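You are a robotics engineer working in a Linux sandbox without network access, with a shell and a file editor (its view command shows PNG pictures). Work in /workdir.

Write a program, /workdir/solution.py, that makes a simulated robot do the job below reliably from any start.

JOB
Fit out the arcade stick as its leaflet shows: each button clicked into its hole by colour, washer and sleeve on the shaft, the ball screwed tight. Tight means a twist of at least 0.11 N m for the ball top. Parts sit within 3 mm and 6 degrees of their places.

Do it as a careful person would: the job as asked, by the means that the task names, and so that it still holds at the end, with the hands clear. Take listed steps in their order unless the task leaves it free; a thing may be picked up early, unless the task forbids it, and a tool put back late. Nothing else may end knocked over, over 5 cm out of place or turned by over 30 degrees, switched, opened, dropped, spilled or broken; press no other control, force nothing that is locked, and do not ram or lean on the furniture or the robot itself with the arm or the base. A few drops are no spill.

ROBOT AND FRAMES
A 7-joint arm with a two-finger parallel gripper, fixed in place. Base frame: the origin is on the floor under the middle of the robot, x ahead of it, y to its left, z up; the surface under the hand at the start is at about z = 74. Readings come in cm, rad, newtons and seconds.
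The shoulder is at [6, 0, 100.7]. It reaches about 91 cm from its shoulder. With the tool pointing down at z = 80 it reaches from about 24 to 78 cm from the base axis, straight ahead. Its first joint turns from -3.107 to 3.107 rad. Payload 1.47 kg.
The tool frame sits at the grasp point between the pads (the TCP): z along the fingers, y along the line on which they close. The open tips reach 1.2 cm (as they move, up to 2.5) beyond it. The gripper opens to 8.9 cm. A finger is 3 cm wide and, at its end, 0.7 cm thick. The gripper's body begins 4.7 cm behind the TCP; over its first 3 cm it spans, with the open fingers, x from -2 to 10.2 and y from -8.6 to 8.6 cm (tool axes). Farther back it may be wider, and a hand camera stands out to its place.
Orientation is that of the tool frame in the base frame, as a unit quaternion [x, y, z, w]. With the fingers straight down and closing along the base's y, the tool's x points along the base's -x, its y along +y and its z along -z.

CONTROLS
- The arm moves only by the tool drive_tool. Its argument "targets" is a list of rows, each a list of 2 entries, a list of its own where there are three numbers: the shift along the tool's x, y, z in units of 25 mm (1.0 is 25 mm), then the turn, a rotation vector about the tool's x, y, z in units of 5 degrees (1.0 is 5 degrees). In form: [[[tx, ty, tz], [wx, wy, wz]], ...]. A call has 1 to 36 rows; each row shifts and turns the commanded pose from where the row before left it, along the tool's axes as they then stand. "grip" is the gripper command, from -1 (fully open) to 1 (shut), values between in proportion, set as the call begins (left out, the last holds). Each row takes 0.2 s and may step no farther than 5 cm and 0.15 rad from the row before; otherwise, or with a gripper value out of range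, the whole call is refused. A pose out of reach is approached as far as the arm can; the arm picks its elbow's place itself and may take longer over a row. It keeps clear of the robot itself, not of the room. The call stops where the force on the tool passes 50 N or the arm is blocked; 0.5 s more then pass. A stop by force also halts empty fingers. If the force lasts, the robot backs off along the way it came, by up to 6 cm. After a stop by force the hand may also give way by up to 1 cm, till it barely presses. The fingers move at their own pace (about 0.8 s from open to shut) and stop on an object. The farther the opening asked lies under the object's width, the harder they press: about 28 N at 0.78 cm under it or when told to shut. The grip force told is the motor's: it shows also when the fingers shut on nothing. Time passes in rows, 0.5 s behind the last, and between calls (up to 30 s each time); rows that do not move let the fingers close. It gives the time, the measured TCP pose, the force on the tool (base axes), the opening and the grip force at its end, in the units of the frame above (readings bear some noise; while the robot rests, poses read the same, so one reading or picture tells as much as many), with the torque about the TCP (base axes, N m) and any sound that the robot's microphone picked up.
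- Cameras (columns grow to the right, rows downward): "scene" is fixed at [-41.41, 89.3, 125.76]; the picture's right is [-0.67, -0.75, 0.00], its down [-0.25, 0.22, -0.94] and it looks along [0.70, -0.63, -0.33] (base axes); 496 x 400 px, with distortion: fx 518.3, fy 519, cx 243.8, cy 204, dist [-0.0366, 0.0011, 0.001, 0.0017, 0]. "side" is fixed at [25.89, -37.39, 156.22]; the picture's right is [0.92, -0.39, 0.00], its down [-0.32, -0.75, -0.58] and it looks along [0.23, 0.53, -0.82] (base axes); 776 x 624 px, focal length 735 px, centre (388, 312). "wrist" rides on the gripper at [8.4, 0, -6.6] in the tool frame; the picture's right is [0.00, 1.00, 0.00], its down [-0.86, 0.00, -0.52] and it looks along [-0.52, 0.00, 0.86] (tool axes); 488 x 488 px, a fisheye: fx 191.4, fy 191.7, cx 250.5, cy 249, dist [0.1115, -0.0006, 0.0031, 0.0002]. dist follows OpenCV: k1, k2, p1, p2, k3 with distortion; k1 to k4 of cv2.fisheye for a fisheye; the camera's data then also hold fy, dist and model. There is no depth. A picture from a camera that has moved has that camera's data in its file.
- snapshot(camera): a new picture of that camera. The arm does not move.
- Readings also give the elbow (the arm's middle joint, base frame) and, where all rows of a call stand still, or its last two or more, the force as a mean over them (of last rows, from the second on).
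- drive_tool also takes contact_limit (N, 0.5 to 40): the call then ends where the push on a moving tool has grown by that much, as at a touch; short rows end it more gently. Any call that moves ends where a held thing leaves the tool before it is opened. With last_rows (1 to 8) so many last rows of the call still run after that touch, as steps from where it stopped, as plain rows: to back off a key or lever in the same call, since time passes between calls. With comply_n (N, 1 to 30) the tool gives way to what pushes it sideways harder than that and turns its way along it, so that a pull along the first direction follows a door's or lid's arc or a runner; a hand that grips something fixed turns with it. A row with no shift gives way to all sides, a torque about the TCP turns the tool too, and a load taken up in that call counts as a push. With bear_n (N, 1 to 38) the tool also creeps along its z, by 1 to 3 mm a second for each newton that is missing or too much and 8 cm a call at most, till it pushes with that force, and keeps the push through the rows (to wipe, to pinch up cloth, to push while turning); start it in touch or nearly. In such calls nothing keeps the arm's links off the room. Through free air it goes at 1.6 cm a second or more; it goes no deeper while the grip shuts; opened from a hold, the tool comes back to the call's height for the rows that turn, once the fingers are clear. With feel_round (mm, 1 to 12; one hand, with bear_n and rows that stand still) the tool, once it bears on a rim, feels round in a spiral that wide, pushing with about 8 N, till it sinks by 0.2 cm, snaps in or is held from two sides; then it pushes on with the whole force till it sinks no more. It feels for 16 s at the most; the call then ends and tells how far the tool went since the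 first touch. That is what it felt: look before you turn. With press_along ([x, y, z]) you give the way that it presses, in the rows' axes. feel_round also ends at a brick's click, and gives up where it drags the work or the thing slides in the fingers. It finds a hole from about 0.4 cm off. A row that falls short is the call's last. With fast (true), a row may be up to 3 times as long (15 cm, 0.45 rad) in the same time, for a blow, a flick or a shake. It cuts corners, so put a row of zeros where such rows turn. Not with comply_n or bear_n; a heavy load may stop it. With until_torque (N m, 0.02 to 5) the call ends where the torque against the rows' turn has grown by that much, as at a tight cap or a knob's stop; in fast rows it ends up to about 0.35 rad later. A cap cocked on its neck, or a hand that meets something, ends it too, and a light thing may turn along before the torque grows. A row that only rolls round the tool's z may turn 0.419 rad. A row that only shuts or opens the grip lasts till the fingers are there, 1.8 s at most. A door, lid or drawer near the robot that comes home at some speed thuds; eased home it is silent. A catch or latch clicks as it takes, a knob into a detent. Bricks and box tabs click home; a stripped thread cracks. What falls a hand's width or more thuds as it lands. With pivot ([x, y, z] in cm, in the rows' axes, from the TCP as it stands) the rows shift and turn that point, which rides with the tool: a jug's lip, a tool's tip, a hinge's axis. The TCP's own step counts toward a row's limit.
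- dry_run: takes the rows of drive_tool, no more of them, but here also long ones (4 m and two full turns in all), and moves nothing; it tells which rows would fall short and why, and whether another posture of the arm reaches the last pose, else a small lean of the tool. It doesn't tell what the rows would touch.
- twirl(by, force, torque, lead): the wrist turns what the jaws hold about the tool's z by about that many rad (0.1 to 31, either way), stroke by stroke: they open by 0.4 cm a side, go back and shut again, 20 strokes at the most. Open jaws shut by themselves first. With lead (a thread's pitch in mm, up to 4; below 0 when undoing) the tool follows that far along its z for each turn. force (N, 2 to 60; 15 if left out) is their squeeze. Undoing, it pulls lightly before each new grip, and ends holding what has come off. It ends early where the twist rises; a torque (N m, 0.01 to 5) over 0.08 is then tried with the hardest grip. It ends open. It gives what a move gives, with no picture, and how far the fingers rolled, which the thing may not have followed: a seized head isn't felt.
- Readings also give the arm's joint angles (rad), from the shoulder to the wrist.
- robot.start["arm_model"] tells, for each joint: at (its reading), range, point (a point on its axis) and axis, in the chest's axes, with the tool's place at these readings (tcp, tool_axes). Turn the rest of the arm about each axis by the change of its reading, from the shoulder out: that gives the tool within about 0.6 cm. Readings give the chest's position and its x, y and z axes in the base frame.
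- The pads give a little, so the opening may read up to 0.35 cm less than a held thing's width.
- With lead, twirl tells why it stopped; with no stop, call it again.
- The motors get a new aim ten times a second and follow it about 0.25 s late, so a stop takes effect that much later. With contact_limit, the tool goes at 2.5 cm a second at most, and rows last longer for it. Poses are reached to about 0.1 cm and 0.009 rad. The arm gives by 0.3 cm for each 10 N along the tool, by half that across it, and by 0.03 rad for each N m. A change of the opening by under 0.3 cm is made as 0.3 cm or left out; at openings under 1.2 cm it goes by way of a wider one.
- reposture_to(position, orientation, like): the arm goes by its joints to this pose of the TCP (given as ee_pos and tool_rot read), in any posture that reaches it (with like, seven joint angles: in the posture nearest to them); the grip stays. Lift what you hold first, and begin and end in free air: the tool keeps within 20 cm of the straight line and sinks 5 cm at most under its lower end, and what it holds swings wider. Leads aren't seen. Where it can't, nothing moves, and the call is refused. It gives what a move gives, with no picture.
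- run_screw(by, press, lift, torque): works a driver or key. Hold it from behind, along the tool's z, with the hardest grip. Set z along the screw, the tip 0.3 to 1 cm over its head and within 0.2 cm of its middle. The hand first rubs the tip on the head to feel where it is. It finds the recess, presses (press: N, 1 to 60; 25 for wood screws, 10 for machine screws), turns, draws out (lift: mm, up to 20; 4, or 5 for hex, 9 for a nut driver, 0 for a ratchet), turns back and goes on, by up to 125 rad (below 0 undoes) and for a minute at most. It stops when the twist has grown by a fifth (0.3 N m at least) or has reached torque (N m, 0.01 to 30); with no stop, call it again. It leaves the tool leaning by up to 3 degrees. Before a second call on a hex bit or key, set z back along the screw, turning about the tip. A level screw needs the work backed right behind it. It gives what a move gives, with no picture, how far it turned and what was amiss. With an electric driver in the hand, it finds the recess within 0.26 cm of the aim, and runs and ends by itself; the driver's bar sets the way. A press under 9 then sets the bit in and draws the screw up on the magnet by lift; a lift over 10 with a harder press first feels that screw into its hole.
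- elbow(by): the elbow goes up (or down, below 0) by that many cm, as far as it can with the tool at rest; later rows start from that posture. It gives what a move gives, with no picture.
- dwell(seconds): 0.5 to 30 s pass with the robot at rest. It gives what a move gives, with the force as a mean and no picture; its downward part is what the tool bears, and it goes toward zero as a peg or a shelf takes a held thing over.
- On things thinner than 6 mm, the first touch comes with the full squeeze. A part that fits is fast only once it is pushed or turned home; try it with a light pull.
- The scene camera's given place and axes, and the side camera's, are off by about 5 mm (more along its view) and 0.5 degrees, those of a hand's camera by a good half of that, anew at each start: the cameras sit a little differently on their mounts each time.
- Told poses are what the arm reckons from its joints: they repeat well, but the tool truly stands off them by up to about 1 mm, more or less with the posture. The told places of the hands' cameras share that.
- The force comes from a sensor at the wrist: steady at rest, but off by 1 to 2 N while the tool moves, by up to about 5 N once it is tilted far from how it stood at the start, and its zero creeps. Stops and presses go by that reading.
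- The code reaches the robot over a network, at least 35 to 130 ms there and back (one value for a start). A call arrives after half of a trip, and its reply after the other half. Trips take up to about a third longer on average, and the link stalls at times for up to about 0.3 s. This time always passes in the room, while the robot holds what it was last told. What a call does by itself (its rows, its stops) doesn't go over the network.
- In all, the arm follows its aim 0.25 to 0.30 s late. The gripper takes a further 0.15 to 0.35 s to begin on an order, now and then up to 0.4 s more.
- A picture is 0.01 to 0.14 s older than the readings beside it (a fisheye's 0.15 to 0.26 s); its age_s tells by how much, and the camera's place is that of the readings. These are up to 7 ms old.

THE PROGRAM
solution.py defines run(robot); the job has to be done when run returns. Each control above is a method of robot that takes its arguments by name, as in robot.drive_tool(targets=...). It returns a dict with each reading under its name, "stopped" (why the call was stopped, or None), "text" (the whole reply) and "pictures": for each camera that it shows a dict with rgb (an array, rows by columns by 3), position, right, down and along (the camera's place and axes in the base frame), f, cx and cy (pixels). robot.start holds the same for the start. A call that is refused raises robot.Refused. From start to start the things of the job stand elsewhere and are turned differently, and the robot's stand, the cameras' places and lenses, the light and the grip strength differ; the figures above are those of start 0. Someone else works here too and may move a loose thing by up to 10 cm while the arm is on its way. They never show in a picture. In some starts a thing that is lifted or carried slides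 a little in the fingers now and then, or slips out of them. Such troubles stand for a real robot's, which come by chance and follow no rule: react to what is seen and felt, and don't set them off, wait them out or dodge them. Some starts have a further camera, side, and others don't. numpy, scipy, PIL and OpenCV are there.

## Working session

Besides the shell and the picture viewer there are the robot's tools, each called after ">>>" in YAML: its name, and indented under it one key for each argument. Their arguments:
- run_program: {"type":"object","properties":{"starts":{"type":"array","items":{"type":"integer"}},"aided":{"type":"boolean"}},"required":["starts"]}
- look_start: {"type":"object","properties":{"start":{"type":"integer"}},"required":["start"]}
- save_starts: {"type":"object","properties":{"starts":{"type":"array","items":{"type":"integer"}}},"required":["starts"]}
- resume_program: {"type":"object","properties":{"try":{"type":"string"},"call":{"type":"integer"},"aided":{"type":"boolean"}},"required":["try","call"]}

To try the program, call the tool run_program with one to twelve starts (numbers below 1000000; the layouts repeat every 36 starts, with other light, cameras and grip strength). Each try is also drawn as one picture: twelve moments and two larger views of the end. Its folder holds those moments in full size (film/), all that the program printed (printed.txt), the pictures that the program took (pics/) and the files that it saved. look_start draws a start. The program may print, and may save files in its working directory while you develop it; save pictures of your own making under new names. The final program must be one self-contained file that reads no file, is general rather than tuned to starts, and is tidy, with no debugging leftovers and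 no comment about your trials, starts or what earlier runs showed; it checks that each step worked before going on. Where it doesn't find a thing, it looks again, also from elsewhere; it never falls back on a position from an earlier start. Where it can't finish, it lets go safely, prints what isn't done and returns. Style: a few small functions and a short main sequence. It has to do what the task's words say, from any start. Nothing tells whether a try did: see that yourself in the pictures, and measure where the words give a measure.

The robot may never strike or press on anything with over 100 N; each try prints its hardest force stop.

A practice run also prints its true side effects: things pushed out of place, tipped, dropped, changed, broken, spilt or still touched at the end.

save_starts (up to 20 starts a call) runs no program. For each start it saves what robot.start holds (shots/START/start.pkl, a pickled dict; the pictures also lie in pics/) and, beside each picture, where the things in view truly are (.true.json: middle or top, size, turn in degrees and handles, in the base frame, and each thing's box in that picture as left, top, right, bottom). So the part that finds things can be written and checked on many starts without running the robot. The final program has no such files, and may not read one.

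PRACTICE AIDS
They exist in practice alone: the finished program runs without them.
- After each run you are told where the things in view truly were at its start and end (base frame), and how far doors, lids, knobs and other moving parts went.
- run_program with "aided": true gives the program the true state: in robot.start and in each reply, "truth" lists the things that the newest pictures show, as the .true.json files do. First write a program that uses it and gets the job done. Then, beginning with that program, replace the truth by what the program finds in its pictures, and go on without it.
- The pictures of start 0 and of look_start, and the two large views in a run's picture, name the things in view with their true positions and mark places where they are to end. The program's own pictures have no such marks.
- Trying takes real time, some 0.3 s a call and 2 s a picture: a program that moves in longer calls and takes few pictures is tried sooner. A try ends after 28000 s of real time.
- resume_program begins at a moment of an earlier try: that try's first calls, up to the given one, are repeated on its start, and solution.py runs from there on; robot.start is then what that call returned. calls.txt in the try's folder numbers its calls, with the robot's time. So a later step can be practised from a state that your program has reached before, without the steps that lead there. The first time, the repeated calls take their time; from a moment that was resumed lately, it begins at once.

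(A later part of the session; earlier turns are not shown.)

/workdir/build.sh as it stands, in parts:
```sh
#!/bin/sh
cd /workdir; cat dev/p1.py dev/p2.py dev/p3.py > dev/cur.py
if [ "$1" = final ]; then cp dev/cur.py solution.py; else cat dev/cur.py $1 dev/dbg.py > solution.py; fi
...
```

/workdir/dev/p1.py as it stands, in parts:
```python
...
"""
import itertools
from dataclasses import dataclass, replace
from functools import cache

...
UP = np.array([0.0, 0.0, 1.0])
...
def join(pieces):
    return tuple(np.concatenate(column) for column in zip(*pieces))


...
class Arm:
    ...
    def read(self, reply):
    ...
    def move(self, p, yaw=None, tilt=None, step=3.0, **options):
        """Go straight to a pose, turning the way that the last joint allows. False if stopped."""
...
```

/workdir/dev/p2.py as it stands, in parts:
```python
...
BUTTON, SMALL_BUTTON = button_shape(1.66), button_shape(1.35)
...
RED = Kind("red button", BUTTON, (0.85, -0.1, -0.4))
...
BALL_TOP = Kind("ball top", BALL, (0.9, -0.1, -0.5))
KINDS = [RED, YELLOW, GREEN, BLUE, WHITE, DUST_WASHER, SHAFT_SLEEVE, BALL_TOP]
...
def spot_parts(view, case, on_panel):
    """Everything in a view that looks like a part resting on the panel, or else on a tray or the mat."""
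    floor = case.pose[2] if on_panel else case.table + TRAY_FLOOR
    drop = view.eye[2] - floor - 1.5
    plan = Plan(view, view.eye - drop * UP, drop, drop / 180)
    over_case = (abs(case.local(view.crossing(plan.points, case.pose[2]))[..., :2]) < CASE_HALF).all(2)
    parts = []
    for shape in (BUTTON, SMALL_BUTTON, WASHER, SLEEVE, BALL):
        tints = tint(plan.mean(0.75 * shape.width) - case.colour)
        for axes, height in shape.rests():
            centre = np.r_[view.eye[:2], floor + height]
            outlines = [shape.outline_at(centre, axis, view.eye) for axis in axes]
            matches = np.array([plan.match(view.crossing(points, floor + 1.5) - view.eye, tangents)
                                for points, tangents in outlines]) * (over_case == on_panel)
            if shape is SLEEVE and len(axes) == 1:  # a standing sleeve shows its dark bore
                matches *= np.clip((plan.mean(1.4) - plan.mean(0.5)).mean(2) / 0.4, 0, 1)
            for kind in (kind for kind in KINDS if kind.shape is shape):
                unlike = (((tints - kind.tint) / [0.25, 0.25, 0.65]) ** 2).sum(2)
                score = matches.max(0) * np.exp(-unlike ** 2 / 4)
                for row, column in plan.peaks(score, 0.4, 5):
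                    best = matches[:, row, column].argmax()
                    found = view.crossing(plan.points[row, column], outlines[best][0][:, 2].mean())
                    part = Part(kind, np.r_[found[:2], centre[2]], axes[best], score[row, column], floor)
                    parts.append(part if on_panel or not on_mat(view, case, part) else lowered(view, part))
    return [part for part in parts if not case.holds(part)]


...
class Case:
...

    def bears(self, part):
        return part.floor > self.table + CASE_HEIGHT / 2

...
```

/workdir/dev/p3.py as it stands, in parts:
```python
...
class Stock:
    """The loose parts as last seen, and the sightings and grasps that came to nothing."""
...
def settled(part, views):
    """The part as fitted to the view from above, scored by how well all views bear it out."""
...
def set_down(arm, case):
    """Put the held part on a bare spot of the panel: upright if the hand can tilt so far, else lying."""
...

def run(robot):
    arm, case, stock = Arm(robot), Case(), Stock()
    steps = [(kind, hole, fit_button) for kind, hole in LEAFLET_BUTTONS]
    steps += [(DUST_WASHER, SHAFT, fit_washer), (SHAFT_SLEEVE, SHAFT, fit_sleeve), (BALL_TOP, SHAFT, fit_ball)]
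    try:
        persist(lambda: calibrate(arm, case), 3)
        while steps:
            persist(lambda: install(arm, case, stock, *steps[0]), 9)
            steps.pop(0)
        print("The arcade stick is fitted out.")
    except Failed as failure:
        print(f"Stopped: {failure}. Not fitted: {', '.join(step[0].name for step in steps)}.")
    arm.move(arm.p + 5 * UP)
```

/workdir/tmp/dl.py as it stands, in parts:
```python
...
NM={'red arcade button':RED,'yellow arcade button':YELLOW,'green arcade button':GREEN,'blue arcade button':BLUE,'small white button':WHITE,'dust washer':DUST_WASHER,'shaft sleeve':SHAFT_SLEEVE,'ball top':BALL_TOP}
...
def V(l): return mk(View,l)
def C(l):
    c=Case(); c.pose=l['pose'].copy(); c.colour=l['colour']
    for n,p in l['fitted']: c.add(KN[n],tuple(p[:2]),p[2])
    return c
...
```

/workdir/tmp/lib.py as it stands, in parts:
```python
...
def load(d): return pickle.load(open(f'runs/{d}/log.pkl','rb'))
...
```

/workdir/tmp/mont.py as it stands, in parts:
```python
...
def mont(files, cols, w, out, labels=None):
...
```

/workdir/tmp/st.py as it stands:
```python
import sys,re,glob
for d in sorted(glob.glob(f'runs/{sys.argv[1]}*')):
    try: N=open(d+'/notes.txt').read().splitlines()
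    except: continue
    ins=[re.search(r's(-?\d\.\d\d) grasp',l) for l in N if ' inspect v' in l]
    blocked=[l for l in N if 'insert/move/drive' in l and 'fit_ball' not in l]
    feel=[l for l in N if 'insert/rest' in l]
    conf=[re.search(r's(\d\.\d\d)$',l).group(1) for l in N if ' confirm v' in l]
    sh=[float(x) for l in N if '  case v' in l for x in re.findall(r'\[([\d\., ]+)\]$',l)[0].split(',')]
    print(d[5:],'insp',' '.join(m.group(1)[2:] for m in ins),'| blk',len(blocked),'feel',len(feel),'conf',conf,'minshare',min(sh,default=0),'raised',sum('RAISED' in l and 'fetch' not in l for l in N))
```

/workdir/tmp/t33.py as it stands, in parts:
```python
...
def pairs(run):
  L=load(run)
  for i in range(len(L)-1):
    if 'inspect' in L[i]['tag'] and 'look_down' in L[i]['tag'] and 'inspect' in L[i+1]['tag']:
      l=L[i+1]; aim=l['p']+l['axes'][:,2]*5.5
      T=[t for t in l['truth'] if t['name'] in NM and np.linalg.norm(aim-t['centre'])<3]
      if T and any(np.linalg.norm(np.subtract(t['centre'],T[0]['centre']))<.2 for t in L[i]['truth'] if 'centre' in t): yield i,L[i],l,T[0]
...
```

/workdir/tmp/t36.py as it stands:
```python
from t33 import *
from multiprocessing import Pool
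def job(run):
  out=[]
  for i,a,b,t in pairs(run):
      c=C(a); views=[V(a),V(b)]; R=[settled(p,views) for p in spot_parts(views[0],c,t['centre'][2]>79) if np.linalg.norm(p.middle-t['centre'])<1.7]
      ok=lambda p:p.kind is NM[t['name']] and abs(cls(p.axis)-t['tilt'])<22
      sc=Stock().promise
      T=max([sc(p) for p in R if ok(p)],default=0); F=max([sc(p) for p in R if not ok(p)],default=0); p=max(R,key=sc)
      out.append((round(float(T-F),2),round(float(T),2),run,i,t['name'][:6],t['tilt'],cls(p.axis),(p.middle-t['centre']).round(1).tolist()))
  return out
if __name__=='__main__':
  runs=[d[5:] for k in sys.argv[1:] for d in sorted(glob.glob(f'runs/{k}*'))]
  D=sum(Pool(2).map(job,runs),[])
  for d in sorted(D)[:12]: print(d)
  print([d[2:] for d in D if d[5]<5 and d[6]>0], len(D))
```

```bash
cd /workdir && python3 - <<'EOF'
import re
p2=open('dev/p2.py').read(); p3=open('dev/p3.py').read(); p1=open('dev/p1.py').read()

p2=p2.replace("""            for kind in (kind for kind in KINDS if kind.shape is shape):
""","""            for kind in (kind for kind in KINDS if kind.shape is shape and case.lacks(kind)):
""")
p2=p2.replace("""    def bears(self, part):
""","""    def lacks(self, kind):
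        return sum(part.kind is kind for part in self.parts) < (2 if kind.shape is BUTTON else 1)

    def bears(self, part):
""")
open('dev/p2.py','w').write(p2)

p3=p3.replace("""    except Failed as failure:
        print(f"Stopped: {failure}. Not fitted: {', '.join(step[0].name for step in steps)}.")
    arm.move(arm.p + 5 * UP)
""","""    except (Failed, robot.Refused) as failure:
        print(f"Stopped: {failure}. Not fitted: {', '.join(step[0].name for step in steps)}.")
    withdraw(arm, case)
""")
p3=p3.replace("""def run(robot):
""",'''def withdraw(arm, case):
    """Put down whatever is still held and lift the hand clear."""
    if arm.held:
        with suppress(Failed):
            set_down(arm, case)
    arm.move(arm.p + 5 * UP)


def run(robot):
''')
open('dev/p3.py','w').write(p3)
p1=p1.replace("import itertools\n","import itertools\nfrom contextlib import suppress\n")
open('dev/p1.py','w').write(p1)
EOF
./build.sh; cat tmp/dl.py; sed -i 's/sorted(D)\[:12\]/sorted(D)[:10]/' tmp/t36.py; cat > tmp/t37.py <<'EOF'
# margins ball <-> red button in settled
from t33 import *
from multiprocessing import Pool
def job(run):
  out=[]
  for i,a,b,t in pairs(run):
      if NM[t['name']] not in (RED,BALL_TOP) or t['tilt']>10: continue
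      c=C(a); c.lacks=lambda k:k in (RED,BALL_TOP); views=[V(a),V(b)]; R=[settled(p,views) for p in spot_parts(views[0],c,t['centre'][2]>79) if np.linalg.norm(p.middle-t['centre'])<1.7]
      sc=Stock().promise
      out.append((t['name'][:4],round(float(max([sc(p) for p in R if p.kind is RED],default=0)),2),round(float(max([sc(p) for p in R if p.kind is BALL_TOP],default=0)),2),run))
  return out
if __name__=='__main__':
  runs=[d[5:] for k in sys.argv[1:] for d in sorted(glob.glob(f'runs/{k}*'))]
  for d in sorted(sum(Pool(2).map(job,runs),[])): print(d)
EOF
time python3 tmp/t37.py 010 011 012
```

```text
from lib import *
import cur as M
from cur import *
NM={'red arcade button':RED,'yellow arcade button':YELLOW,'green arcade button':GREEN,'blue arcade button':BLUE,'small white button':WHITE,'dust washer':DUST_WASHER,'shaft sleeve':SHAFT_SLEEVE,'ball top':BALL_TOP}
KN={k.name:k for k in KINDS}
def V(l): return mk(View,l)
def C(l):
    c=Case(); c.pose=l['pose'].copy(); c.colour=l['colour']
    for n,p in l['fitted']: c.add(KN[n],tuple(p[:2]),p[2])
    return c
def crop(v,c,half,size=400,gain=1.2):
    px=v.project(np.array(c,float)); w=int(half*191/np.linalg.norm(c-v.eye)*1.1)
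    lo=np.clip((px-w).astype(int),0,487-2*w)
    im=v.rgb[lo[1]:lo[1]+2*w,lo[0]:lo[0]+2*w,::-1]
    return cv2.resize(np.clip(im*gain,0,255).astype(np.uint8),(size,size),interpolation=cv2.INTER_CUBIC)
def heldtruth(l):
    T=[t for t in l['truth'] if NM.get(t['name']) is KN[l['held'][0]]]
    if not T: return None
    c=l['p']+l['axes']@l['held'][1]; t=min(T,key=lambda t:np.linalg.norm(c-t['centre']))
    k=KN[l['held'][0]].shape; off=(k.top+k.bottom)/2
    return (np.array(t['centre'])-UP*off-l['p'])@l['axes'],t['tilt']
('ball', 0.7, 0.87, '010_start6')
('ball', 0.71, 0.99, '011_start7')
('ball', 0.72, 0.87, '010_start6')
('ball', 0.73, 0.97, '011_start3')
('ball', 0.73, 1.01, '010_start20')
('ball', 0.74, 0.97, '011_start9')
('ball', 0.74, 0.99, '011_start14')
('ball', 0.75, 0.87, '010_start4')
('ball', 0.77, 0.79, '010_start6')
('ball', 0.78, 0.9, '011_start11')
('ball', 0.78, 0.99, '011_start10')
('ball', 0.79, 0.87, '011_start12')
('red ', 0.84, 0.74, '011_start3')
('red ', 0.86, 0.69, '010_start20')
('red ', 0.87, 0.75, '011_start10')
('red ', 0.87, 0.77, '011_start9')
('red ', 0.88, 0.74, '011_start12')
('red ', 0.88, 0.75, '011_start10')
('red ', 0.88, 0.76, '011_start7')
('red ', 0.88, 0.76, '012_start16')
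('red ', 0.88, 0.78, '011_start7')
('red ', 0.89, 0.71, '012_start16')
('red ', 0.89, 0.73, '010_start4')
('red ', 0.89, 0.73, '011_start11')
('red ', 0.89, 0.74, '011_start3')
('red ', 0.89, 0.76, '011_start14')
('red ', 0.89, 0.78, '012_start15')
('red ', 0.9, 0.77, '011_start9')
('red ', 0.91, 0.72, '012_start17')
('red ', 0.91, 0.76, '011_start11')
('red ', 0.91, 0.8, '012_start22')
('red ', 0.91, 0.81, '011_start12')
('red ', 0.92, 0.75, '012_start17')
('red ', 0.92, 0.77, '011_start14')
('red ', 0.94, 0.8, '012_start22')
('red ', 0.96, 0.77, '012_start15')
real	0m30.132s
user	0m56.058s
sys	0m1.057s
```

>>> run_program:
  starts: [8,18,19,21,23,24,25,26]

```text
start 8: the program ran to its end; ended at 1017 s after 571 calls; force stops 0; side effects: none; picture: runs/013_start8/film.png
truly, at the start (base frame, cm): arcade stick case middle [45.7, 21.9, 78.7], turned -89.0 degrees; dust washer middle [44.2, 47.0, 75.3], turned -90.0 degrees; shaft sleeve middle [51.0, 54.1, 75.2], turned -96.0 degrees; red arcade button middle [44.2, -9.2, 75.8], turned -90.0 degrees; yellow arcade button middle [31.4, -2.5, 75.8], turned -90.0 degrees; green arcade button middle [37.8, -9.3, 75.8], turned -90.0 degrees; blue arcade button middle [50.6, -2.4, 75.8], turned -90.0 degrees; blue arcade button middle [31.4, -9.3, 75.8], turned -90.0 degrees; green arcade button middle [44.2, -2.4, 75.8], turned -90.0 degrees; red arcade button middle [37.8, -2.5, 75.8], turned -90.0 degrees; yellow arcade button middle [50.6, -9.2, 75.8], turned -90.0 degrees; small white button middle [31.4, 47.0, 75.8], turned -90.0 degrees; ball top middle [37.6, 47.0, 76.0], turned -90.0 degrees; button tray middle [41.0, -5.9, 74.5], turned -90.0 degrees; battery cell middle [51.3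, -24.4, 74.9], turned -90.0 degrees; battery cell middle [55.3, -24.4, 74.9], turned -90.0 degrees
truly, at the end (base frame, cm): arcade stick case middle [45.7, 21.9, 78.7], turned -89.0 degrees; dust washer middle [45.1, 31.1, 79.9], turned -102.0 degrees; shaft sleeve middle [45.1, 31.1, 81.2], turned -76.0 degrees; red arcade button middle [46.6, 22.7, 79.3], turned -46.0 degrees; yellow arcade button middle [43.6, 11.3, 79.3], turned -67.0 degrees; green arcade button middle [44.1, 18.9, 79.3], turned -46.0 degrees; blue arcade button middle [47.6, 11.3, 79.3], turned -72.0 degrees; blue arcade button middle [42.6, 22.6, 79.3], turned -39.0 degrees; green arcade button middle [48.1, 15.1, 79.3], turned -64.0 degrees; red arcade button middle [44.1, 15.1, 79.3], turned -62.0 degrees; yellow arcade button middle [48.1, 18.9, 79.3], turned -57.0 degrees; small white button middle [52.8, 23.8, 79.3], turned -127.0 degrees; ball top middle [45.1, 31.1, 84.1], turned 158.0 degrees; lever tray middle [41.0, 47.0, 74.6], turned -90.0 degrees; leaflet middle [69.3, 9.8, 87.3], turned -90.0 degrees; duster middle [65.5, 50.8, 76.1], its own corners [[62.3, 47.1, 74.1], [69.0, 41.8, 74.1], [60.4, 45.6, 74.1], [72.3, 54.4, 74.1]], 18% lying open
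Trying again: the white button was missed.
Trying again: the shaft sleeve is not where it was.
Trying again: the shaft sleeve is not where it was.
Trying again: the shaft sleeve is not where it was.
Trying again: something is in the way to the shaft sleeve.
The arcade stick is fitted out.

start 18: the program ran to its end; ended at 821 s after 443 calls; force stops 0; side effects: none; picture: runs/013_start18/film.png
truly, at the start (base frame, cm): arcade stick case middle [33.9, 58.5, 78.7], turned -50.0 degrees; dust washer middle [15.7, 75.1, 75.3], turned -45.0 degrees; shaft sleeve middle [24.5, 78.3, 75.6], turned 59.0 degrees; red arcade button middle [56.0, 37.4, 75.8], turned -42.0 degrees; yellow arcade button middle [42.4, 32.5, 75.8], turned -42.0 degrees; green arcade button middle [51.7, 32.6, 75.8], turned -42.0 degrees; blue arcade button middle [55.3, 46.7, 75.8], turned -42.0 degrees; blue arcade button middle [47.4, 27.9, 75.8], turned -42.0 degrees; green arcade button middle [51.0, 42.0, 75.8], turned -42.0 degrees; red arcade button middle [46.7, 37.2, 75.8], turned -42.0 degrees; yellow arcade button middle [60.3, 42.1, 75.8], turned -42.0 degrees; small white button middle [6.6, 66.0, 75.8], turned -45.0 degrees; ball top middle [11.0, 70.4, 76.0], turned -45.0 degrees; lever tray middle [13.4, 72.8, 74.6], turned -45.0 degrees
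truly, at the end (base frame, cm): arcade stick case middle [33.9, 58.5, 78.7], turned -50.0 degrees; dust washer middle [27.7, 65.3, 79.9], turned -57.0 degrees; shaft sleeve middle [27.7, 65.3, 81.2], turned 71.0 degrees; red arcade button middle [34.2, 59.8, 79.3], turned -14.0 degrees; yellow arcade button middle [39.0, 48.9, 79.3], turned -27.0 degrees; green arcade button middle [40.1, 54.8, 79.3], turned -20.0 degrees; blue arcade button middle [42.1, 51.5, 79.3], turned -30.0 degrees; blue arcade button middle [31.1, 57.2, 79.3], turned -10.0 degrees; green arcade button middle [34.6, 55.2, 79.3], turned -24.0 degrees; red arcade button middle [37.0, 52.2, 79.3], turned -25.0 degrees; yellow arcade button middle [37.7, 57.7, 79.3], turned -17.0 degrees; small white button middle [38.3, 64.5, 79.3], turned 46.0 degrees; ball top middle [27.8, 65.3, 84.1], turned 78.0 degrees; lever tray middle [13.4, 72.8, 74.6], turned -45.0 degrees; leaflet middle [55.0, 73.6, 87.3], turned -43.0 degrees; duster middle [28.1, 92.8, 76.1], its own corners [[28.5, 88.0, 74.1], [36.9, 89.0, 74.1], [28.2, 85.6, 74.1], [30.4, 100.2, 74.1]], 18% lying open
The arcade stick is fitted out.

start 19: the program ran to its end; ended at 770 s after 443 calls; force stops 0; side effects: none; picture: runs/013_start19/film.png
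truly, at the start (base frame, cm): arcade stick case middle [50.8, 11.7, 78.7], turned -83.0 degrees; dust washer middle [45.1, 37.7, 75.3], turned -83.0 degrees; shaft sleeve middle [53.3, 39.7, 75.6], turned 107.0 degrees; red arcade button middle [48.4, -17.8, 75.8], turned -93.0 degrees; yellow arcade button middle [36.0, -10.4, 75.8], turned -93.0 degrees; green arcade button middle [42.0, -17.5, 75.8], turned -93.0 degrees; blue arcade button middle [55.1, -11.3, 75.8], turned -93.0 degrees; blue arcade button middle [35.7, -17.2, 75.8], turned -93.0 degrees; green arcade button middle [48.8, -11.0, 75.8], turned -93.0 degrees; red arcade button middle [42.4, -10.7, 75.8], turned -93.0 degrees; yellow arcade button middle [54.8, -18.1, 75.8], turned -93.0 degrees; small white button middle [32.4, 36.1, 75.8], turned -83.0 degrees; ball top middle [38.5, 36.9, 76.0], turned -83.0 degrees; button tray middle [45.4, -14.3, 74.5], turned -93.0 degrees; leaflet middle [76.3, 1.8, 87.3], turned -84.0 degrees; lever tray middle [41.9, 37.3, 74.6], turned -83.0 degrees
truly, at the end (base frame, cm): arcade stick case middle [50.8, 11.7, 78.7], turned -83.0 degrees; dust washer middle [49.3, 20.7, 79.9], turned -102.0 degrees; shaft sleeve middle [49.2, 20.7, 81.2], turned 73.0 degrees; red arcade button middle [51.7, 12.6, 79.3], turned -55.0 degrees; yellow arcade button middle [50.0, 0.9, 79.3], turned -73.0 degrees; green arcade button middle [49.6, 8.5, 79.3], turned -55.0 degrees; blue arcade button middle [54.0, 1.4, 79.3], turned -76.0 degrees; blue arcade button middle [47.7, 12.1, 79.3], turned -44.0 degrees; green arcade button middle [54.1, 5.2, 79.3], turned -70.0 degrees; red arcade button middle [50.1, 4.7, 79.3], turned -71.0 degrees; yellow arcade button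 middle [53.6, 9.0, 79.3], turned -61.0 degrees; small white button middle [57.7, 14.4, 79.3], turned -127.0 degrees; ball top middle [49.2, 20.7, 84.1], turned -80.0 degrees; lever tray middle [41.9, 37.3, 74.6], turned -83.0 degrees; duster middle [70.5, 40.8, 76.1], its own corners [[67.3, 37.1, 74.1], [74.0, 31.9, 74.1], [65.4, 35.6, 74.1], [77.3, 44.4, 74.1]], 18% lying open; leaflet middle [76.3, 1.8, 87.3], turned -84.0 degrees
The arcade stick is fitted out.

start 21: the program ran to its end; ended at 761 s after 428 calls; force stops 0; side effects: none; picture: runs/013_start21/film.png
truly, at the start (base frame, cm): arcade stick case middle [23.7, 58.1, 78.7], turned -48.0 degrees; dust washer middle [5.1, 71.6, 75.3], turned -45.0 degrees; shaft sleeve middle [10.9, 71.8, 75.6], turned 77.0 degrees; red arcade button middle [45.7, 34.4, 75.8], turned -42.0 degrees; yellow arcade button middle [32.1, 29.5, 75.8], turned -42.0 degrees; green arcade button middle [41.5, 29.7, 75.8], turned -42.0 degrees; blue arcade button middle [45.0, 43.8, 75.8], turned -42.0 degrees; blue arcade button middle [37.2, 24.9, 75.8], turned -42.0 degrees; green arcade button middle [40.7, 39.0, 75.8], turned -42.0 degrees; red arcade button middle [36.4, 34.2, 75.8], turned -42.0 degrees; yellow arcade button middle [50.0, 39.2, 75.8], turned -42.0 degrees; small white button middle [-4.0, 62.5, 75.8], turned -45.0 degrees; ball top middle [0.4, 66.9, 76.0], turned -45.0 degrees; battery cell middle [60.6, 26.1, 74.9], turned -45.0 degrees; button tray middle [41.1, 34.3, 74.5], turned -42.0 degrees; battery cell middle [63.4, 28.9, 74.9], turned -45.0 degrees
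truly, at the end (base frame, cm): arcade stick case middle [23.7, 58.1, 78.7], turned -48.0 degrees; dust washer middle [17.2, 64.7, 79.9], turned -56.0 degrees; shaft sleeve middle [17.2, 64.6, 81.2], turned 33.0 degrees; red arcade button middle [23.9, 59.4, 79.3], turned -12.0 degrees; yellow arcade button middle [29.1, 48.7, 79.3], turned -22.0 degrees; green arcade button middle [24.5, 54.8, 79.3], turned -13.0 degrees; blue arcade button middle [32.1, 51.4, 79.3], turned -27.0 degrees; blue arcade button middle [20.9, 56.7, 79.3], turned -6.0 degrees; green arcade button middle [30.0, 54.6, 79.3], turned -21.0 degrees; red arcade button middle [27.0, 52.0, 79.3], turned -19.0 degrees; yellow arcade button middle [27.4, 57.5, 79.3], turned -16.0 degrees; small white button middle [27.8, 64.2, 79.3], turned -74.0 degrees; ball top middle [17.2, 64.7, 84.1], turned -165.0 degrees; lever tray middle [2.8, 69.3, 74.6], turned -45.0 degrees; duster middle [17.5, 89.3, 76.1], its own corners [[17.9, 84.4, 74.1], [26.3, 85.4, 74.1], [17.6, 82.1, 74.1], [19.8, 96.6, 74.1]], 18% lying open; leaflet middle [48.1, 74.0, 87.3], turned -41.0 degrees
The arcade stick is fitted out.

start 23: the program ran to its end; ended at 777 s after 436 calls; force stops 0; side effects: none; picture: runs/013_start23/film.png
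truly, at the start (base frame, cm): arcade stick case middle [43.8, 17.9, 78.7], turned -103.0 degrees; dust washer middle [44.2, 42.0, 75.3], turned -90.0 degrees; shaft sleeve middle [48.1, 46.1, 75.6], turned 109.0 degrees; red arcade button middle [45.1, -13.4, 75.8], turned -83.0 degrees; yellow arcade button middle [31.5, -8.2, 75.8], turned -83.0 degrees; green arcade button middle [38.7, -14.2, 75.8], turned -83.0 degrees; blue arcade button middle [50.6, -5.9, 75.8], turned -83.0 degrees; blue arcade button middle [32.4, -15.0, 75.8], turned -83.0 degrees; green arcade button middle [44.2, -6.7, 75.8], turned -83.0 degrees; red arcade button middle [37.9, -7.5, 75.8], turned -83.0 degrees; yellow arcade button middle [51.4, -12.6, 75.8], turned -83.0 degrees; small white button middle [31.4, 42.0, 75.8], turned -90.0 degrees; ball top middle [37.6, 42.0, 76.0], turned -90.0 degrees; button tray middle [41.5, -10.4, 74.5], turned -83.0 degrees; leaflet middle [71.0, 9.5, 87.3], turned -83.0 degrees
truly, at the end (base frame, cm): arcade stick case middle [43.8, 17.9, 78.7], turned -103.0 degrees; dust washer middle [45.4, 26.9, 79.9], turned -103.0 degrees; shaft sleeve middle [45.4, 26.9, 81.2], turned -32.0 degrees; red arcade button middle [40.7, 11.6, 79.3], turned -44.0 degrees; yellow arcade button middle [45.5, 14.4, 79.3], turned -42.0 degrees; green arcade button middle [44.6, 10.7, 79.3], turned -43.0 degrees; blue arcade button middle [41.0, 19.3, 79.3], turned -46.0 degrees; blue arcade button middle [43.2, 7.1, 79.3], turned -43.0 degrees; green arcade button middle [41.6, 15.3, 79.3], turned -52.0 degrees; red arcade button middle [44.9, 18.4, 79.3], turned -45.0 degrees; yellow arcade button middle [39.3, 8.0, 79.3], turned -55.0 degrees; small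 white button middle [51.2, 18.1, 79.3], turned -129.0 degrees; ball top middle [45.4, 26.9, 84.1], turned 132.0 degrees; lever tray middle [41.0, 42.0, 74.6], turned -90.0 degrees; duster middle [65.5, 45.8, 76.1], its own corners [[62.3, 42.1, 74.1], [69.0, 36.8, 74.1], [60.4, 40.6, 74.1], [72.3, 49.4, 74.1]], 18% lying open; leaflet middle [71.0, 9.5, 87.3], turned -83.0 degrees
The arcade stick is fitted out.

start 24: the program ran to its end; ended at 903 s after 491 calls; force stops 0; side effects: none; picture: runs/013_start24/film.png
truly, at the start (base frame, cm): arcade stick case middle [29.7, 54.3, 78.7], turned -44.0 degrees; dust washer middle [12.2, 71.6, 75.3], turned -45.0 degrees; shaft sleeve middle [16.1, 79.7, 75.6], turned 32.0 degrees; red arcade button middle [50.7, 31.7, 75.8], turned -49.0 degrees; yellow arcade button middle [36.6, 28.5, 75.8], turned -49.0 degrees; green arcade button middle [45.9, 27.5, 75.8], turned -49.0 degrees; blue arcade button middle [51.1, 41.1, 75.8], turned -49.0 degrees; blue arcade button middle [41.1, 23.3, 75.8], turned -49.0 degrees; green arcade button middle [46.3, 36.9, 75.8], turned -49.0 degrees; red arcade button middle [41.4, 32.7, 75.8], turned -49.0 degrees; yellow arcade button middle [55.6, 35.9, 75.8], turned -49.0 degrees; small white button middle [3.1, 62.5, 75.8], turned -45.0 degrees; ball top middle [7.5, 66.9, 76.0], turned -45.0 degrees; button tray middle [46.1, 32.2, 74.5], turned -49.0 degrees; battery cell middle [67.7, 26.1, 74.9], turned -45.0 degrees; battery cell middle [70.5, 28.9, 74.9], turned -45.0 degrees
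truly, at the end (base frame, cm): arcade stick case middle [29.7, 54.3, 78.7], turned -44.0 degrees; dust washer middle [22.9, 60.5, 79.9], turned -56.0 degrees; shaft sleeve middle [22.9, 60.4, 81.2], turned 42.0 degrees; red arcade button middle [29.9, 55.5, 79.3], turned -18.0 degrees; yellow arcade button middle [35.8, 45.3, 79.3], turned -35.0 degrees; green arcade button middle [30.8, 51.0, 79.3], turned -19.0 degrees; blue arcade button middle [38.6, 48.1, 79.3], turned -34.0 degrees; blue arcade button middle [27.1, 52.7, 79.3], turned -16.0 degrees; green arcade button middle [36.3, 51.2, 79.3], turned -31.0 degrees; red arcade button middle [33.5, 48.4, 79.3], turned -34.0 degrees; yellow arcade button middle [33.5, 53.9, 79.3], turned -13.0 degrees; small white button middle [33.5, 60.7, 79.3], turned -74.0 degrees; ball top middle [22.9, 60.4, 84.1], turned -64.0 degrees; lever tray middle [9.9, 69.3, 74.6], turned -45.0 degrees; leaflet middle [53.2, 72.3, 87.3], turned -49.0 degrees; duster middle [24.6, 89.3, 76.1], its own corners [[25.0, 84.4, 74.1], [33.3, 85.4, 74.1], [24.6, 82.1, 74.1], [26.8, 96.6, 74.1]], 18% lying open
Trying again: the red button is not there at a closer look.
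The arcade stick is fitted out.

start 25: the program ran to its end; ended at 782 s after 455 calls; force stops 0; side effects: none; picture: runs/013_start25/film.png
truly, at the start (base frame, cm): arcade stick case middle [50.0, 14.6, 78.7], turned -91.0 degrees; dust washer middle [49.2, 37.0, 75.3], turned -90.0 degrees; shaft sleeve middle [55.5, 33.1, 75.6], turned -132.0 degrees; red arcade button middle [49.3, -18.9, 75.8], turned -93.0 degrees; yellow arcade button middle [36.9, -11.3, 75.8], turned -93.0 degrees; green arcade button middle [42.9, -18.5, 75.8], turned -93.0 degrees; blue arcade button middle [56.1, -12.5, 75.8], turned -93.0 degrees; blue arcade button middle [36.5, -18.1, 75.8], turned -93.0 degrees; green arcade button middle [49.7, -12.1, 75.8], turned -93.0 degrees; red arcade button middle [43.3, -11.7, 75.8], turned -93.0 degrees; yellow arcade button middle [55.7, -19.3, 75.8], turned -93.0 degrees; small white button middle [36.4, 37.0, 75.8], turned -90.0 degrees; ball top middle [42.6, 37.0, 76.0], turned -90.0 degrees; button tray middle [46.3, -15.3, 74.5], turned -93.0 degrees; battery cell middle [56.3, -34.4, 74.9], turned -90.0 degrees; battery cell middle [60.3, -34.4, 74.9], turned -90.0 degrees
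truly, at the end (base frame, cm): arcade stick case middle [50.0, 14.6, 78.7], turned -91.0 degrees; dust washer middle [49.7, 23.8, 79.9], turned -101.0 degrees; shaft sleeve middle [49.7, 23.8, 81.2], turned -70.0 degrees; red arcade button middle [51.0, 15.4, 79.3], turned -52.0 degrees; yellow arcade button middle [47.7, 4.0, 79.3], turned -66.0 degrees; green arcade button middle [48.4, 11.6, 79.3], turned -52.0 degrees; blue arcade button middle [51.7, 4.0, 79.3], turned -72.0 degrees; blue arcade button middle [47.0, 15.4, 79.3], turned -45.0 degrees; green arcade button middle [52.3, 7.8, 79.3], turned -67.0 degrees; red arcade button middle [48.3, 7.8, 79.3], turned -64.0 degrees; yellow arcade button middle [52.4, 11.6, 79.3], turned -60.0 degrees; small white button middle [57.2, 16.3, 79.3], turned -117.0 degrees; ball top middle [49.7, 23.8, 84.1], turned 150.0 degrees; lever tray middle [46.0, 37.0, 74.6], turned -90.0 degrees; duster middle [70.5, 40.7, 76.1], its own corners [[67.4, 37.1, 74.1], [74.0, 31.8, 74.1], [65.4, 35.6, 74.1], [77.3, 44.4, 74.1]], 18% lying open; leaflet middle [76.9, 7.7, 87.3], turned -104.0 degrees
The arcade stick is fitted out.

start 26: the program ran to its end; ended at 855 s after 482 calls; force stops 0; side effects: none; picture: runs/013_start26/film.png
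truly, at the start (base frame, cm): arcade stick case middle [49.6, 14.5, 78.7], turned -90.0 degrees; dust washer middle [49.2, 37.0, 75.3], turned -90.0 degrees; shaft sleeve middle [56.6, 40.8, 75.6], turned -23.0 degrees; red arcade button middle [49.6, -19.4, 75.8], turned -87.0 degrees; yellow arcade button middle [36.5, -13.2, 75.8], turned -87.0 degrees; green arcade button middle [43.2, -19.7, 75.8], turned -87.0 degrees; blue arcade button middle [55.6, -12.3, 75.8], turned -87.0 degrees; blue arcade button middle [36.8, -20.0, 75.8], turned -87.0 degrees; green arcade button middle [49.2, -12.6, 75.8], turned -87.0 degrees; red arcade button middle [42.8, -12.9, 75.8], turned -87.0 degrees; yellow arcade button middle [56.0, -19.1, 75.8], turned -87.0 degrees; small white button middle [36.4, 37.0, 75.8], turned -90.0 degrees; ball top middle [42.6, 37.0, 76.0], turned -90.0 degrees; lever tray middle [46.0, 37.0, 74.6], turned -90.0 degrees; leaflet middle [79.0, 6.9, 87.3], turned -95.0 degrees
truly, at the end (base frame, cm): arcade stick case middle [44.7, 9.4, 78.7], turned -91.0 degrees; dust washer middle [44.4, 18.6, 79.9], turned -63.0 degrees; shaft sleeve middle [44.5, 18.6, 81.2], turned 107.0 degrees; red arcade button middle [42.9, 2.6, 79.3], turned -63.0 degrees; yellow arcade button middle [42.2, -1.2, 79.3], turned -69.0 degrees; green arcade button middle [46.9, 2.5, 79.3], turned -56.0 degrees; blue arcade button middle [41.7, 10.2, 79.3], turned -50.0 degrees; blue arcade button middle [46.2, -1.3, 79.3], turned -58.0 degrees; green arcade button middle [43.0, 6.4, 79.3], turned -62.0 degrees; red arcade button middle [45.7, 10.1, 79.3], turned -53.0 degrees; yellow arcade button middle [47.0, 6.3, 79.3], turned -57.0 degrees; small white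 button middle [51.9, 11.0, 79.3], turned -126.0 degrees; ball top middle [44.5, 18.6, 84.1], turned -79.0 degrees; lever tray middle [46.0, 37.0, 74.6], turned -90.0 degrees; leaflet middle [79.0, 6.9, 87.3], turned -95.0 degrees; button tray middle [46.2, -16.1, 74.5], turned -87.0 degrees
Trying again: the pictures of the case disagree.
The arcade stick is fitted out.
```

```bash
cd /workdir && python3 tmp/st.py 013; echo; grep -v "settled\|placing_pose\|  case v" runs/013_start8/notes.txt | sed -n '/white/,$p' | cut -c1-210 | head -60; echo; head -20 runs/013_start26/notes.txt | cut -c1-200; grep -n "RAISED" -B6 runs/013_start24/notes.txt | cut -c1-200
```

```text
013_start18 insp 83 80 82 82 85 83 85 75 81 90 89 88 | blk 1 feel 1 conf ['0.96', '0.87', '0.93'] minshare 0.74 raised 0
013_start19 insp 83 79 83 84 83 81 83 84 85 95 86 79 | blk 0 feel 0 conf ['0.98', '0.86', '0.95'] minshare 0.77 raised 0
013_start21 insp 85 75 81 89 84 82 85 68 82 90 86 98 | blk 2 feel 2 conf ['0.96', '0.93', '0.97'] minshare 0.8 raised 0
013_start23 insp 84 68 82 80 85 81 86 78 80 90 86 91 | blk 2 feel 2 conf ['0.98', '0.86', '0.93'] minshare 0.51 raised 0
013_start24 insp 85 78 81 83 86 81 81 83 86 81 86 87 | blk 2 feel 2 conf ['0.96', '0.84', '0.93'] minshare 0.76 raised 1
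013_start25 insp 85 80 82 86 85 84 84 77 75 87 74 94 | blk 1 feel 2 conf ['0.96', '0.86', '0.93'] minshare 0.21 raised 0
013_start26 insp 83 75 83 86 85 81 86 84 78 79 72 84 | blk 3 feel 2 conf ['0.96', '0.77', '0.93'] minshare 0.19 raised 1
013_start8 insp 87 81 85 85 83 84 84 76 88 70 87 54 90 76 | blk 3 feel 3 conf ['0.96', '0.91', '0.93'] minshare 0.73 raised 5

  455.0 #312 inspect v45 white button[31.41, 47.01, 76.43][-0.0, 0.0, 1.0]s0.88 grasp rel1.65 t0
  462.8 #318 pick RAISED the white button was missed open 3.6 [34.62, 45.63, 85.51]
  462.8 #318 fetch RAISED the white button was missed open 3.6 [34.62, 45.63, 85.51]
  481.5 #338 survey v51  51
  511.3 #346 inspect v53 white button[31.44, 46.96, 76.43][0.0, 0.0, 1.0]s0.70 grasp rel-1.65 t0
  517.9 #352 seen_in_hand v54 white button[-0.02, -0.05, 1.86][-0.02, 0.0, -1.0]s0.85
  520.3 #354 pick v54  white button[0.0, -0.05, 2.0][-0.0, 0.0, -1.0]s0.70 2.67
  520.3 #354 fetch v54 
  525.0 #358 seen_in_hand v55 white button[-0.02, -0.09, 1.84][0.03, 0.0, -1.0]s0.76
  533.1 #363 insert v55  [0.02, 0.04, -0.86] F [0.7, 1.2, 0.1]
  541.5 #368     install/fit_button/move/drive [52.8, 23.67, 83.15] open 0.0 F [-0.6, 0.2, 1.4] snap stopped in row 11: the force on the tool changed by as much as was asked; the commanded pose now lies on the 
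  555.9 #378 inspect v57 dust washer[44.24, 46.99, 75.23][-0.0, 0.0, 1.0]s0.87 grasp rel-0.90 t0
  561.9 #384 seen_in_hand v58 dust washer[-0.13, -0.0, 2.03][-0.02, 0.0, -1.0]s0.81
  564.2 #386 pick v58  dust washer[-0.13, -0.0, 2.16][0.0, 0.0, -1.0]s0.87 3.81
  564.2 #386 fetch v58 
  567.9 #390 seen_in_hand v59 dust washer[-0.14, -0.03, 2.04][0.0, 0.0, -1.0]s1.00
  577.4 #395 insert v59  [0.02, 0.03, -2.83] F [0.4, 0.4, 0.5]
  582.9 #401 confirm v60 dust washer[45.11, 31.1, 79.89][-0.0, 0.0, 1.0]s0.96
  588.9 #406 inspect RAISED the shaft sleeve is not where it was open 2.29 [44.37, 57.57, 87.4]
  588.9 #406 fetch RAISED the shaft sleeve is not where it was open 2.29 [44.37, 57.57, 87.4]
  607.9 #425 survey v67  12
  631.4 #429 inspect RAISED the shaft sleeve is not where it was open 2.33 [55.69, 48.12, 87.49]
  631.4 #429 fetch RAISED the shaft sleeve is not where it was open 2.33 [55.69, 48.12, 87.49]
  650.3 #448 survey v74  16
  672.1 #452 inspect RAISED the shaft sleeve is not where it was open 2.29 [55.94, 48.04, 87.52]
  672.1 #452 fetch RAISED the shaft sleeve is not where it was open 2.29 [55.94, 48.04, 87.52]
  690.9 #471 survey v81  17
  714.8 #479 inspect v83 shaft sleeve[45.72, 13.24, 80.45][0.84, 0.54, 0.0]s0.54 grasp rel0.24 t-0.5
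  717.8 #481     fetch/pick/move/drive [46.54, 13.82, 83.49] open 2.29 F [0.0, 1.3, 0.7] None stopped in row 3: the force on the tool changed by as much as was asked; the commanded pose now lies on the row's li
  718.6 #482 pick RAISED something is in the way to the shaft sleeve open 2.29 [47.68, 14.38, 85.87]
  718.6 #482 fetch RAISED something is in the way to the shaft sleeve open 2.29 [47.68, 14.38, 85.87]
  738.2 #502 survey v89  10
  768.7 #510 inspect v91 shaft sleeve[51.08, 54.05, 75.15][-0.0, -0.0, 1.0]s0.90 grasp rel-1.50 t0.12
  782.9 #519 seen_in_hand v92 shaft sleeve[-0.3, -0.1, 2.68][0.15, 0.0, -0.99]s0.69
  785.3 #521 pick v92  shaft sleeve[-0.3, -0.1, 2.8][0.12, 0.0, -0.99]s0.90 1.36
  785.3 #521 fetch v92 
  791.7 #525 seen_in_hand v93 shaft sleeve[-0.31, -0.05, 2.62][0.15, 0.0, -0.99]s0.64
  799.4 #530     fit_sleeve/insert/move/drive [45.13, 30.8, 86.43] open 1.33 F [-0.3, 0.7, 0.7] None stopped in row 12: the force on the tool changed by as much as was asked; the commanded pose now lies on the 
  806.7 #531     fit_sleeve/insert/rest/drive [45.18, 30.98, 83.92] open 1.33 F [0.0, 0.9, 0.7] None stopped in row 3: it sank and bears again, or is held from two sides; the commanded pose is now the measured 
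  806.7 #531 insert v93  [-0.25, 0.11, -3.45] F [0.0, 0.9, 0.7]
  812.6 #537 confirm v94 shaft sleeve[45.11, 31.11, 80.99][0.0, -0.0, 1.0]s0.91
  823.7 #545 inspect v96 ball top[37.64, 46.97, 75.8][0.0, -0.0, 1.0]s0.76 grasp rel-2.10 t0
  830.5 #551 seen_in_hand v97 ball top[0.02, -0.02, 1.57][0.0, -0.0, -1.0]s1.00
  832.9 #553 pick v97  ball top[0.03, -0.02, 1.74][0.0, 0.0, -1.0]s0.76 3.47
  832.9 #553 fetch v97 
  842.2 #557 seen_in_hand v98 ball top[-0.0, 0.08, 1.57][0.0, -0.0, -1.0]s0.84
  849.0 #562     fit_ball/insert/move/drive [45.22, 31.03, 86.44] open 3.47 F [-0.3, 0.4, 0.9] None stopped in row 6: the force on the tool changed by as much as was asked; the commanded pose now lies on the ro
  855.3 #563     fit_ball/insert/rest/drive [45.13, 31.02, 86.23] open 3.47 F [0.6, 0.9, 0.6] None stopped in row 3: it sank and bears again, or is held from two sides; the commanded pose is now the measured on
  855.3 #563 insert v98  [-0.02, -0.12, -0.31] F [0.6, 0.9, 0.6]
 1011.5 #566     run/persist/install/fit_ball [45.14, 31.02, 86.0] open 5.12 F [0.3, 0.9, 0.2] None the twist at the wrist rose to the torque asked for 0.7
 1015.4 #570 confirm v99 ball top[45.15, 31.0, 83.87][0.0, 0.0, 1.0]s0.93

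   28.7 #22     calibrate/touch_panel/move/drive [39.38, 13.52, 82.28] open 0.0 F [0.0, -0.4, 0.9] None stopped in row 13: the force on the tool changed by as much as was asked; the commanded pose now
   29.8 #23   case v5 [ 0.047 -0.043 -0.     0.019] [0.27, 0.33, 0.24, 0.44, 0.35]
   29.8 #23 calibrate RAISED the pictures of the case disagree open 0.0 [39.36, 13.56, 87.29]
   59.3 #45     calibrate/touch_panel/move/drive [39.4, 14.37, 82.28] open 0.0 F [-0.1, 0.1, 0.7] None stopped in row 13: the force on the tool changed by as much as was asked; the commanded pose now 
   60.3 #46   case v11 [ 0.     0.005  0.    -0.   ] [0.99, 0.99, 0.99, 0.99, 1.0]
   60.3 #46 calibrate v11  [44.713  9.417 79.81  -1.594] [-2.8340e-01  7.0800e-02  1.1702e+00  3.4000e-03  3.4000e-03  1.0000e-04]
   71.6 #56   case v14 [-0.001  0.005  0.     0.001] [1.0]
   74.3 #59   case v15 [-0.034  0.003  0.    -0.   ] [0.99]
   78.9 #65 survey v17  656
  106.2 #73 settled v19 red button[42.84, -12.86, 76.49][-0.0, -0.0, 1.0]s0.83
  106.2 #73 settled v19 red button[42.98, -12.89, 75.17][-0.0, 0.0, -1.0]s0.59
  106.2 #73 settled v19 red button[43.19, -12.13, 76.07][0.27, 0.96, 0.04]s0.46
  106.2 #73 settled v19 red button[42.05, -13.23, 76.07][-0.8, -0.59, 0.03]s0.50
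  106.2 #73 settled v19 red button[42.34, -12.88, 76.41][-0.79, -0.03, 0.61]s0.50
  106.2 #73 settled v19 ball top[42.81, -12.87, 75.86][0.0, 0.0, 1.0]s0.68
  106.2 #73 inspect v19 red button[42.84, -12.86, 76.49][-0.0, -0.0, 1.0]s0.83 grasp rel-1.65 t0
  112.7 #79 seen_in_hand v20 red button[-0.04, 0.02, 1.89][-0.01, 0.0, -1.0]s0.86
  115.2 #81 pick v20  red button[-0.01, 0.02, 2.05][-0.0, 0.0, -1.0]s0.83 3.28
  115.2 #81 fetch v20 
  115.2 #81 placing_pose v20 grasp rel-1.65 t-0.0033461604822050016
98-  370.0 #243 settled v37 red button[7.53, 66.86, 76.43][-0.0, -0.0, 1.0]s0.69
99-  370.0 #243 settled v37 red button[7.65, 66.83, 75.11][0.0, -0.0, -1.0]s0.58
100-  370.0 #243 settled v37 red button[6.76, 67.18, 76.01][-0.94, 0.29, 0.16]s0.50
101-  370.0 #243 settled v37 red button[7.88, 66.13, 76.01][0.34, -0.9, 0.26]s0.46
102-  370.0 #243 settled v37 red button[7.64, 66.53, 76.43][0.22, -0.53, 0.82]s0.51
103-  370.0 #243 settled v37 ball top[7.5, 66.84, 75.8][0.0, 0.0, 1.0]s0.97
104:  370.0 #243 inspect RAISED the red button is not there at a closer look open 4.16 [7.4, 66.89, 81.92]
105:  370.0 #243 fetch RAISED the red button is not there at a closer look open 4.16 [7.4, 66.89, 81.92]
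```

View /workdir/runs/013_start8/film.png

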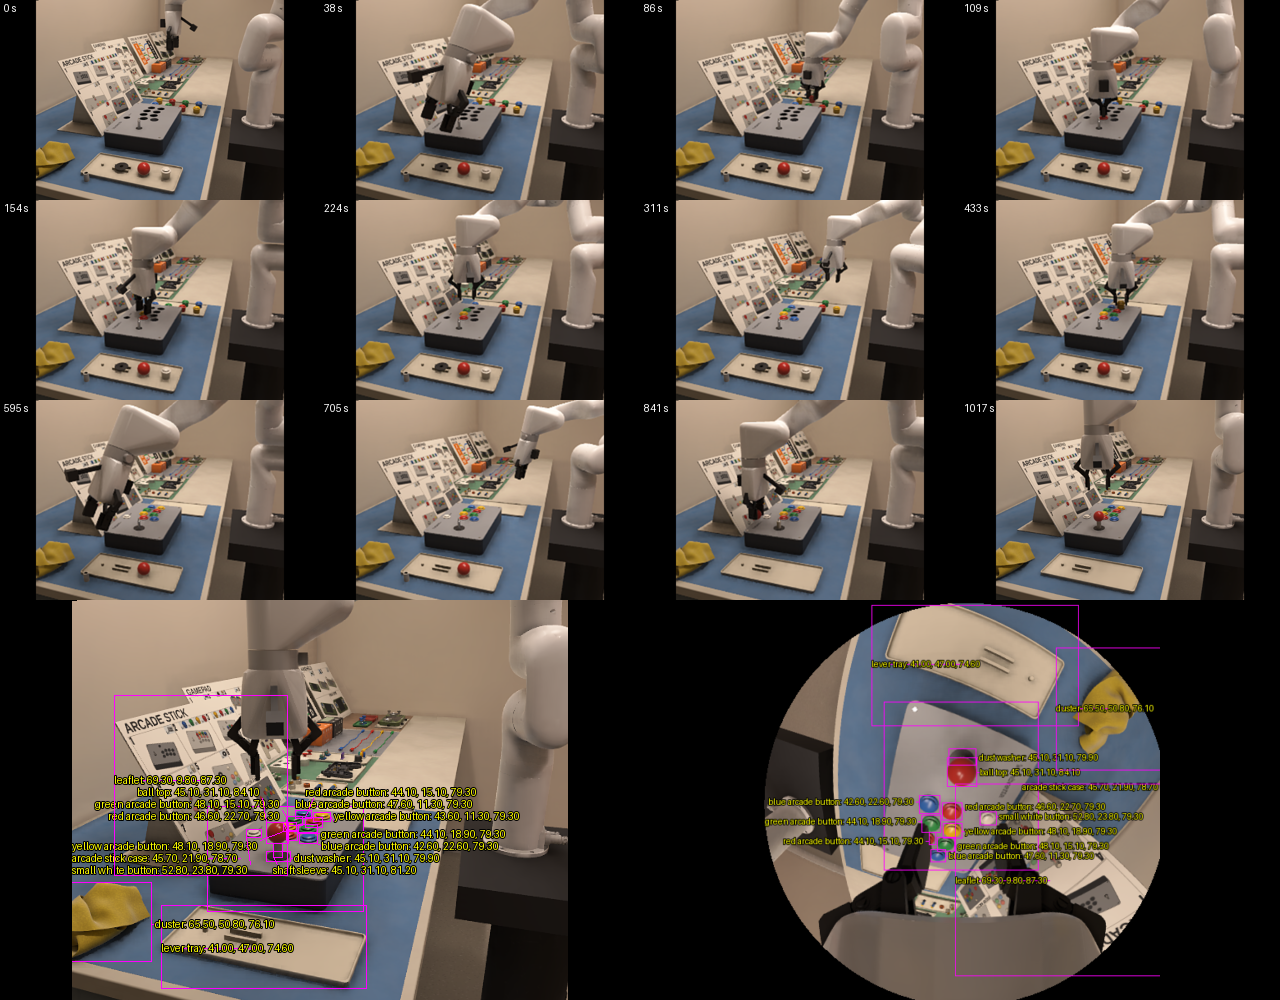

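```bash
cd /workdir && sed -n '305,322p' runs/013_start8/calls.txt; cat > tmp/t38.py <<'EOF'
from dl import *
L=load('013_start8')
for i in (43,44,45,46,61): print(i,L[i]['tag'],L[i]['p'],L[i]['t'],L[i]['n'],L[i]['opening'],np.arctan2(L[i]['axes'][0,1],-L[i]['axes'][1,1]))
mont([L[i]['pic']['rgb'][...,::-1] for i in (44,45,61,68,82,90)],3,440,'tmp/o.png',[44,45,61,68,82,90])
EOF
python3 tmp/t38.py; grep -n "#31[0-9] " runs/013_start8/notes.txt | cut -c1-200
```

```text
305 446.8 s drive_tool
306 449.7 s drive_tool
307 450.5 s drive_tool
308 450.5 s snapshot
309 453.4 s drive_tool
310 454.2 s drive_tool
311 455.0 s drive_tool
312 455.0 s snapshot
313 456.4 s drive_tool
314 457.4 s drive_tool
315 458.6 s drive_tool
316 460.2 s drive_tool
317 461.6 s drive_tool
318 462.8 s drive_tool
319 464.6 s drive_tool
320 465.4 s drive_tool
321 469.0 s drive_tool
322 469.8 s drive_tool
43 ['fit_button', 'insert', 'look_down', 'look'] [46.68  3.48 85.6 ] 428.3 292 3.32 1.940619173498503
44 ['fetch', 'inspect', 'look_down', 'look'] [38.84 43.9  86.98] 450.5 308 3.6 2.7326821628178983
45 ['install', 'fetch', 'inspect', 'look'] [34.71 45.64 86.94] 455.0 312 3.6 2.730722764566861
46 ['fetch', 'take', 'survey', 'look'] [35.26 50.83 91.  ] 469.8 323 8.87 1.0539738496343363
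61 ['fetch', 'inspect', 'look_down', 'look'] [44.37 57.57 87.4 ] 588.9 406 2.29 -0.6267564909940966
128:  455.0 #312 settled v45 white button[31.41, 47.01, 76.43][-0.0, 0.0, 1.0]s0.88
129:  455.0 #312 settled v45 white button[31.44, 46.99, 76.21][0.1, 0.03, -0.99]s0.50
130:  455.0 #312 settled v45 white button[32.16, 47.7, 76.42][0.68, 0.63, 0.37]s0.36
131:  455.0 #312 settled v45 white button[31.25, 46.86, 76.89][-0.51, -0.55, 0.66]s0.49
132:  455.0 #312 inspect v45 white button[31.41, 47.01, 76.43][-0.0, 0.0, 1.0]s0.88 grasp rel1.65 t0
133:  462.8 #318 pick RAISED the white button was missed open 3.6 [34.62, 45.63, 85.51]
134:  462.8 #318 fetch RAISED the white button was missed open 3.6 [34.62, 45.63, 85.51]
```

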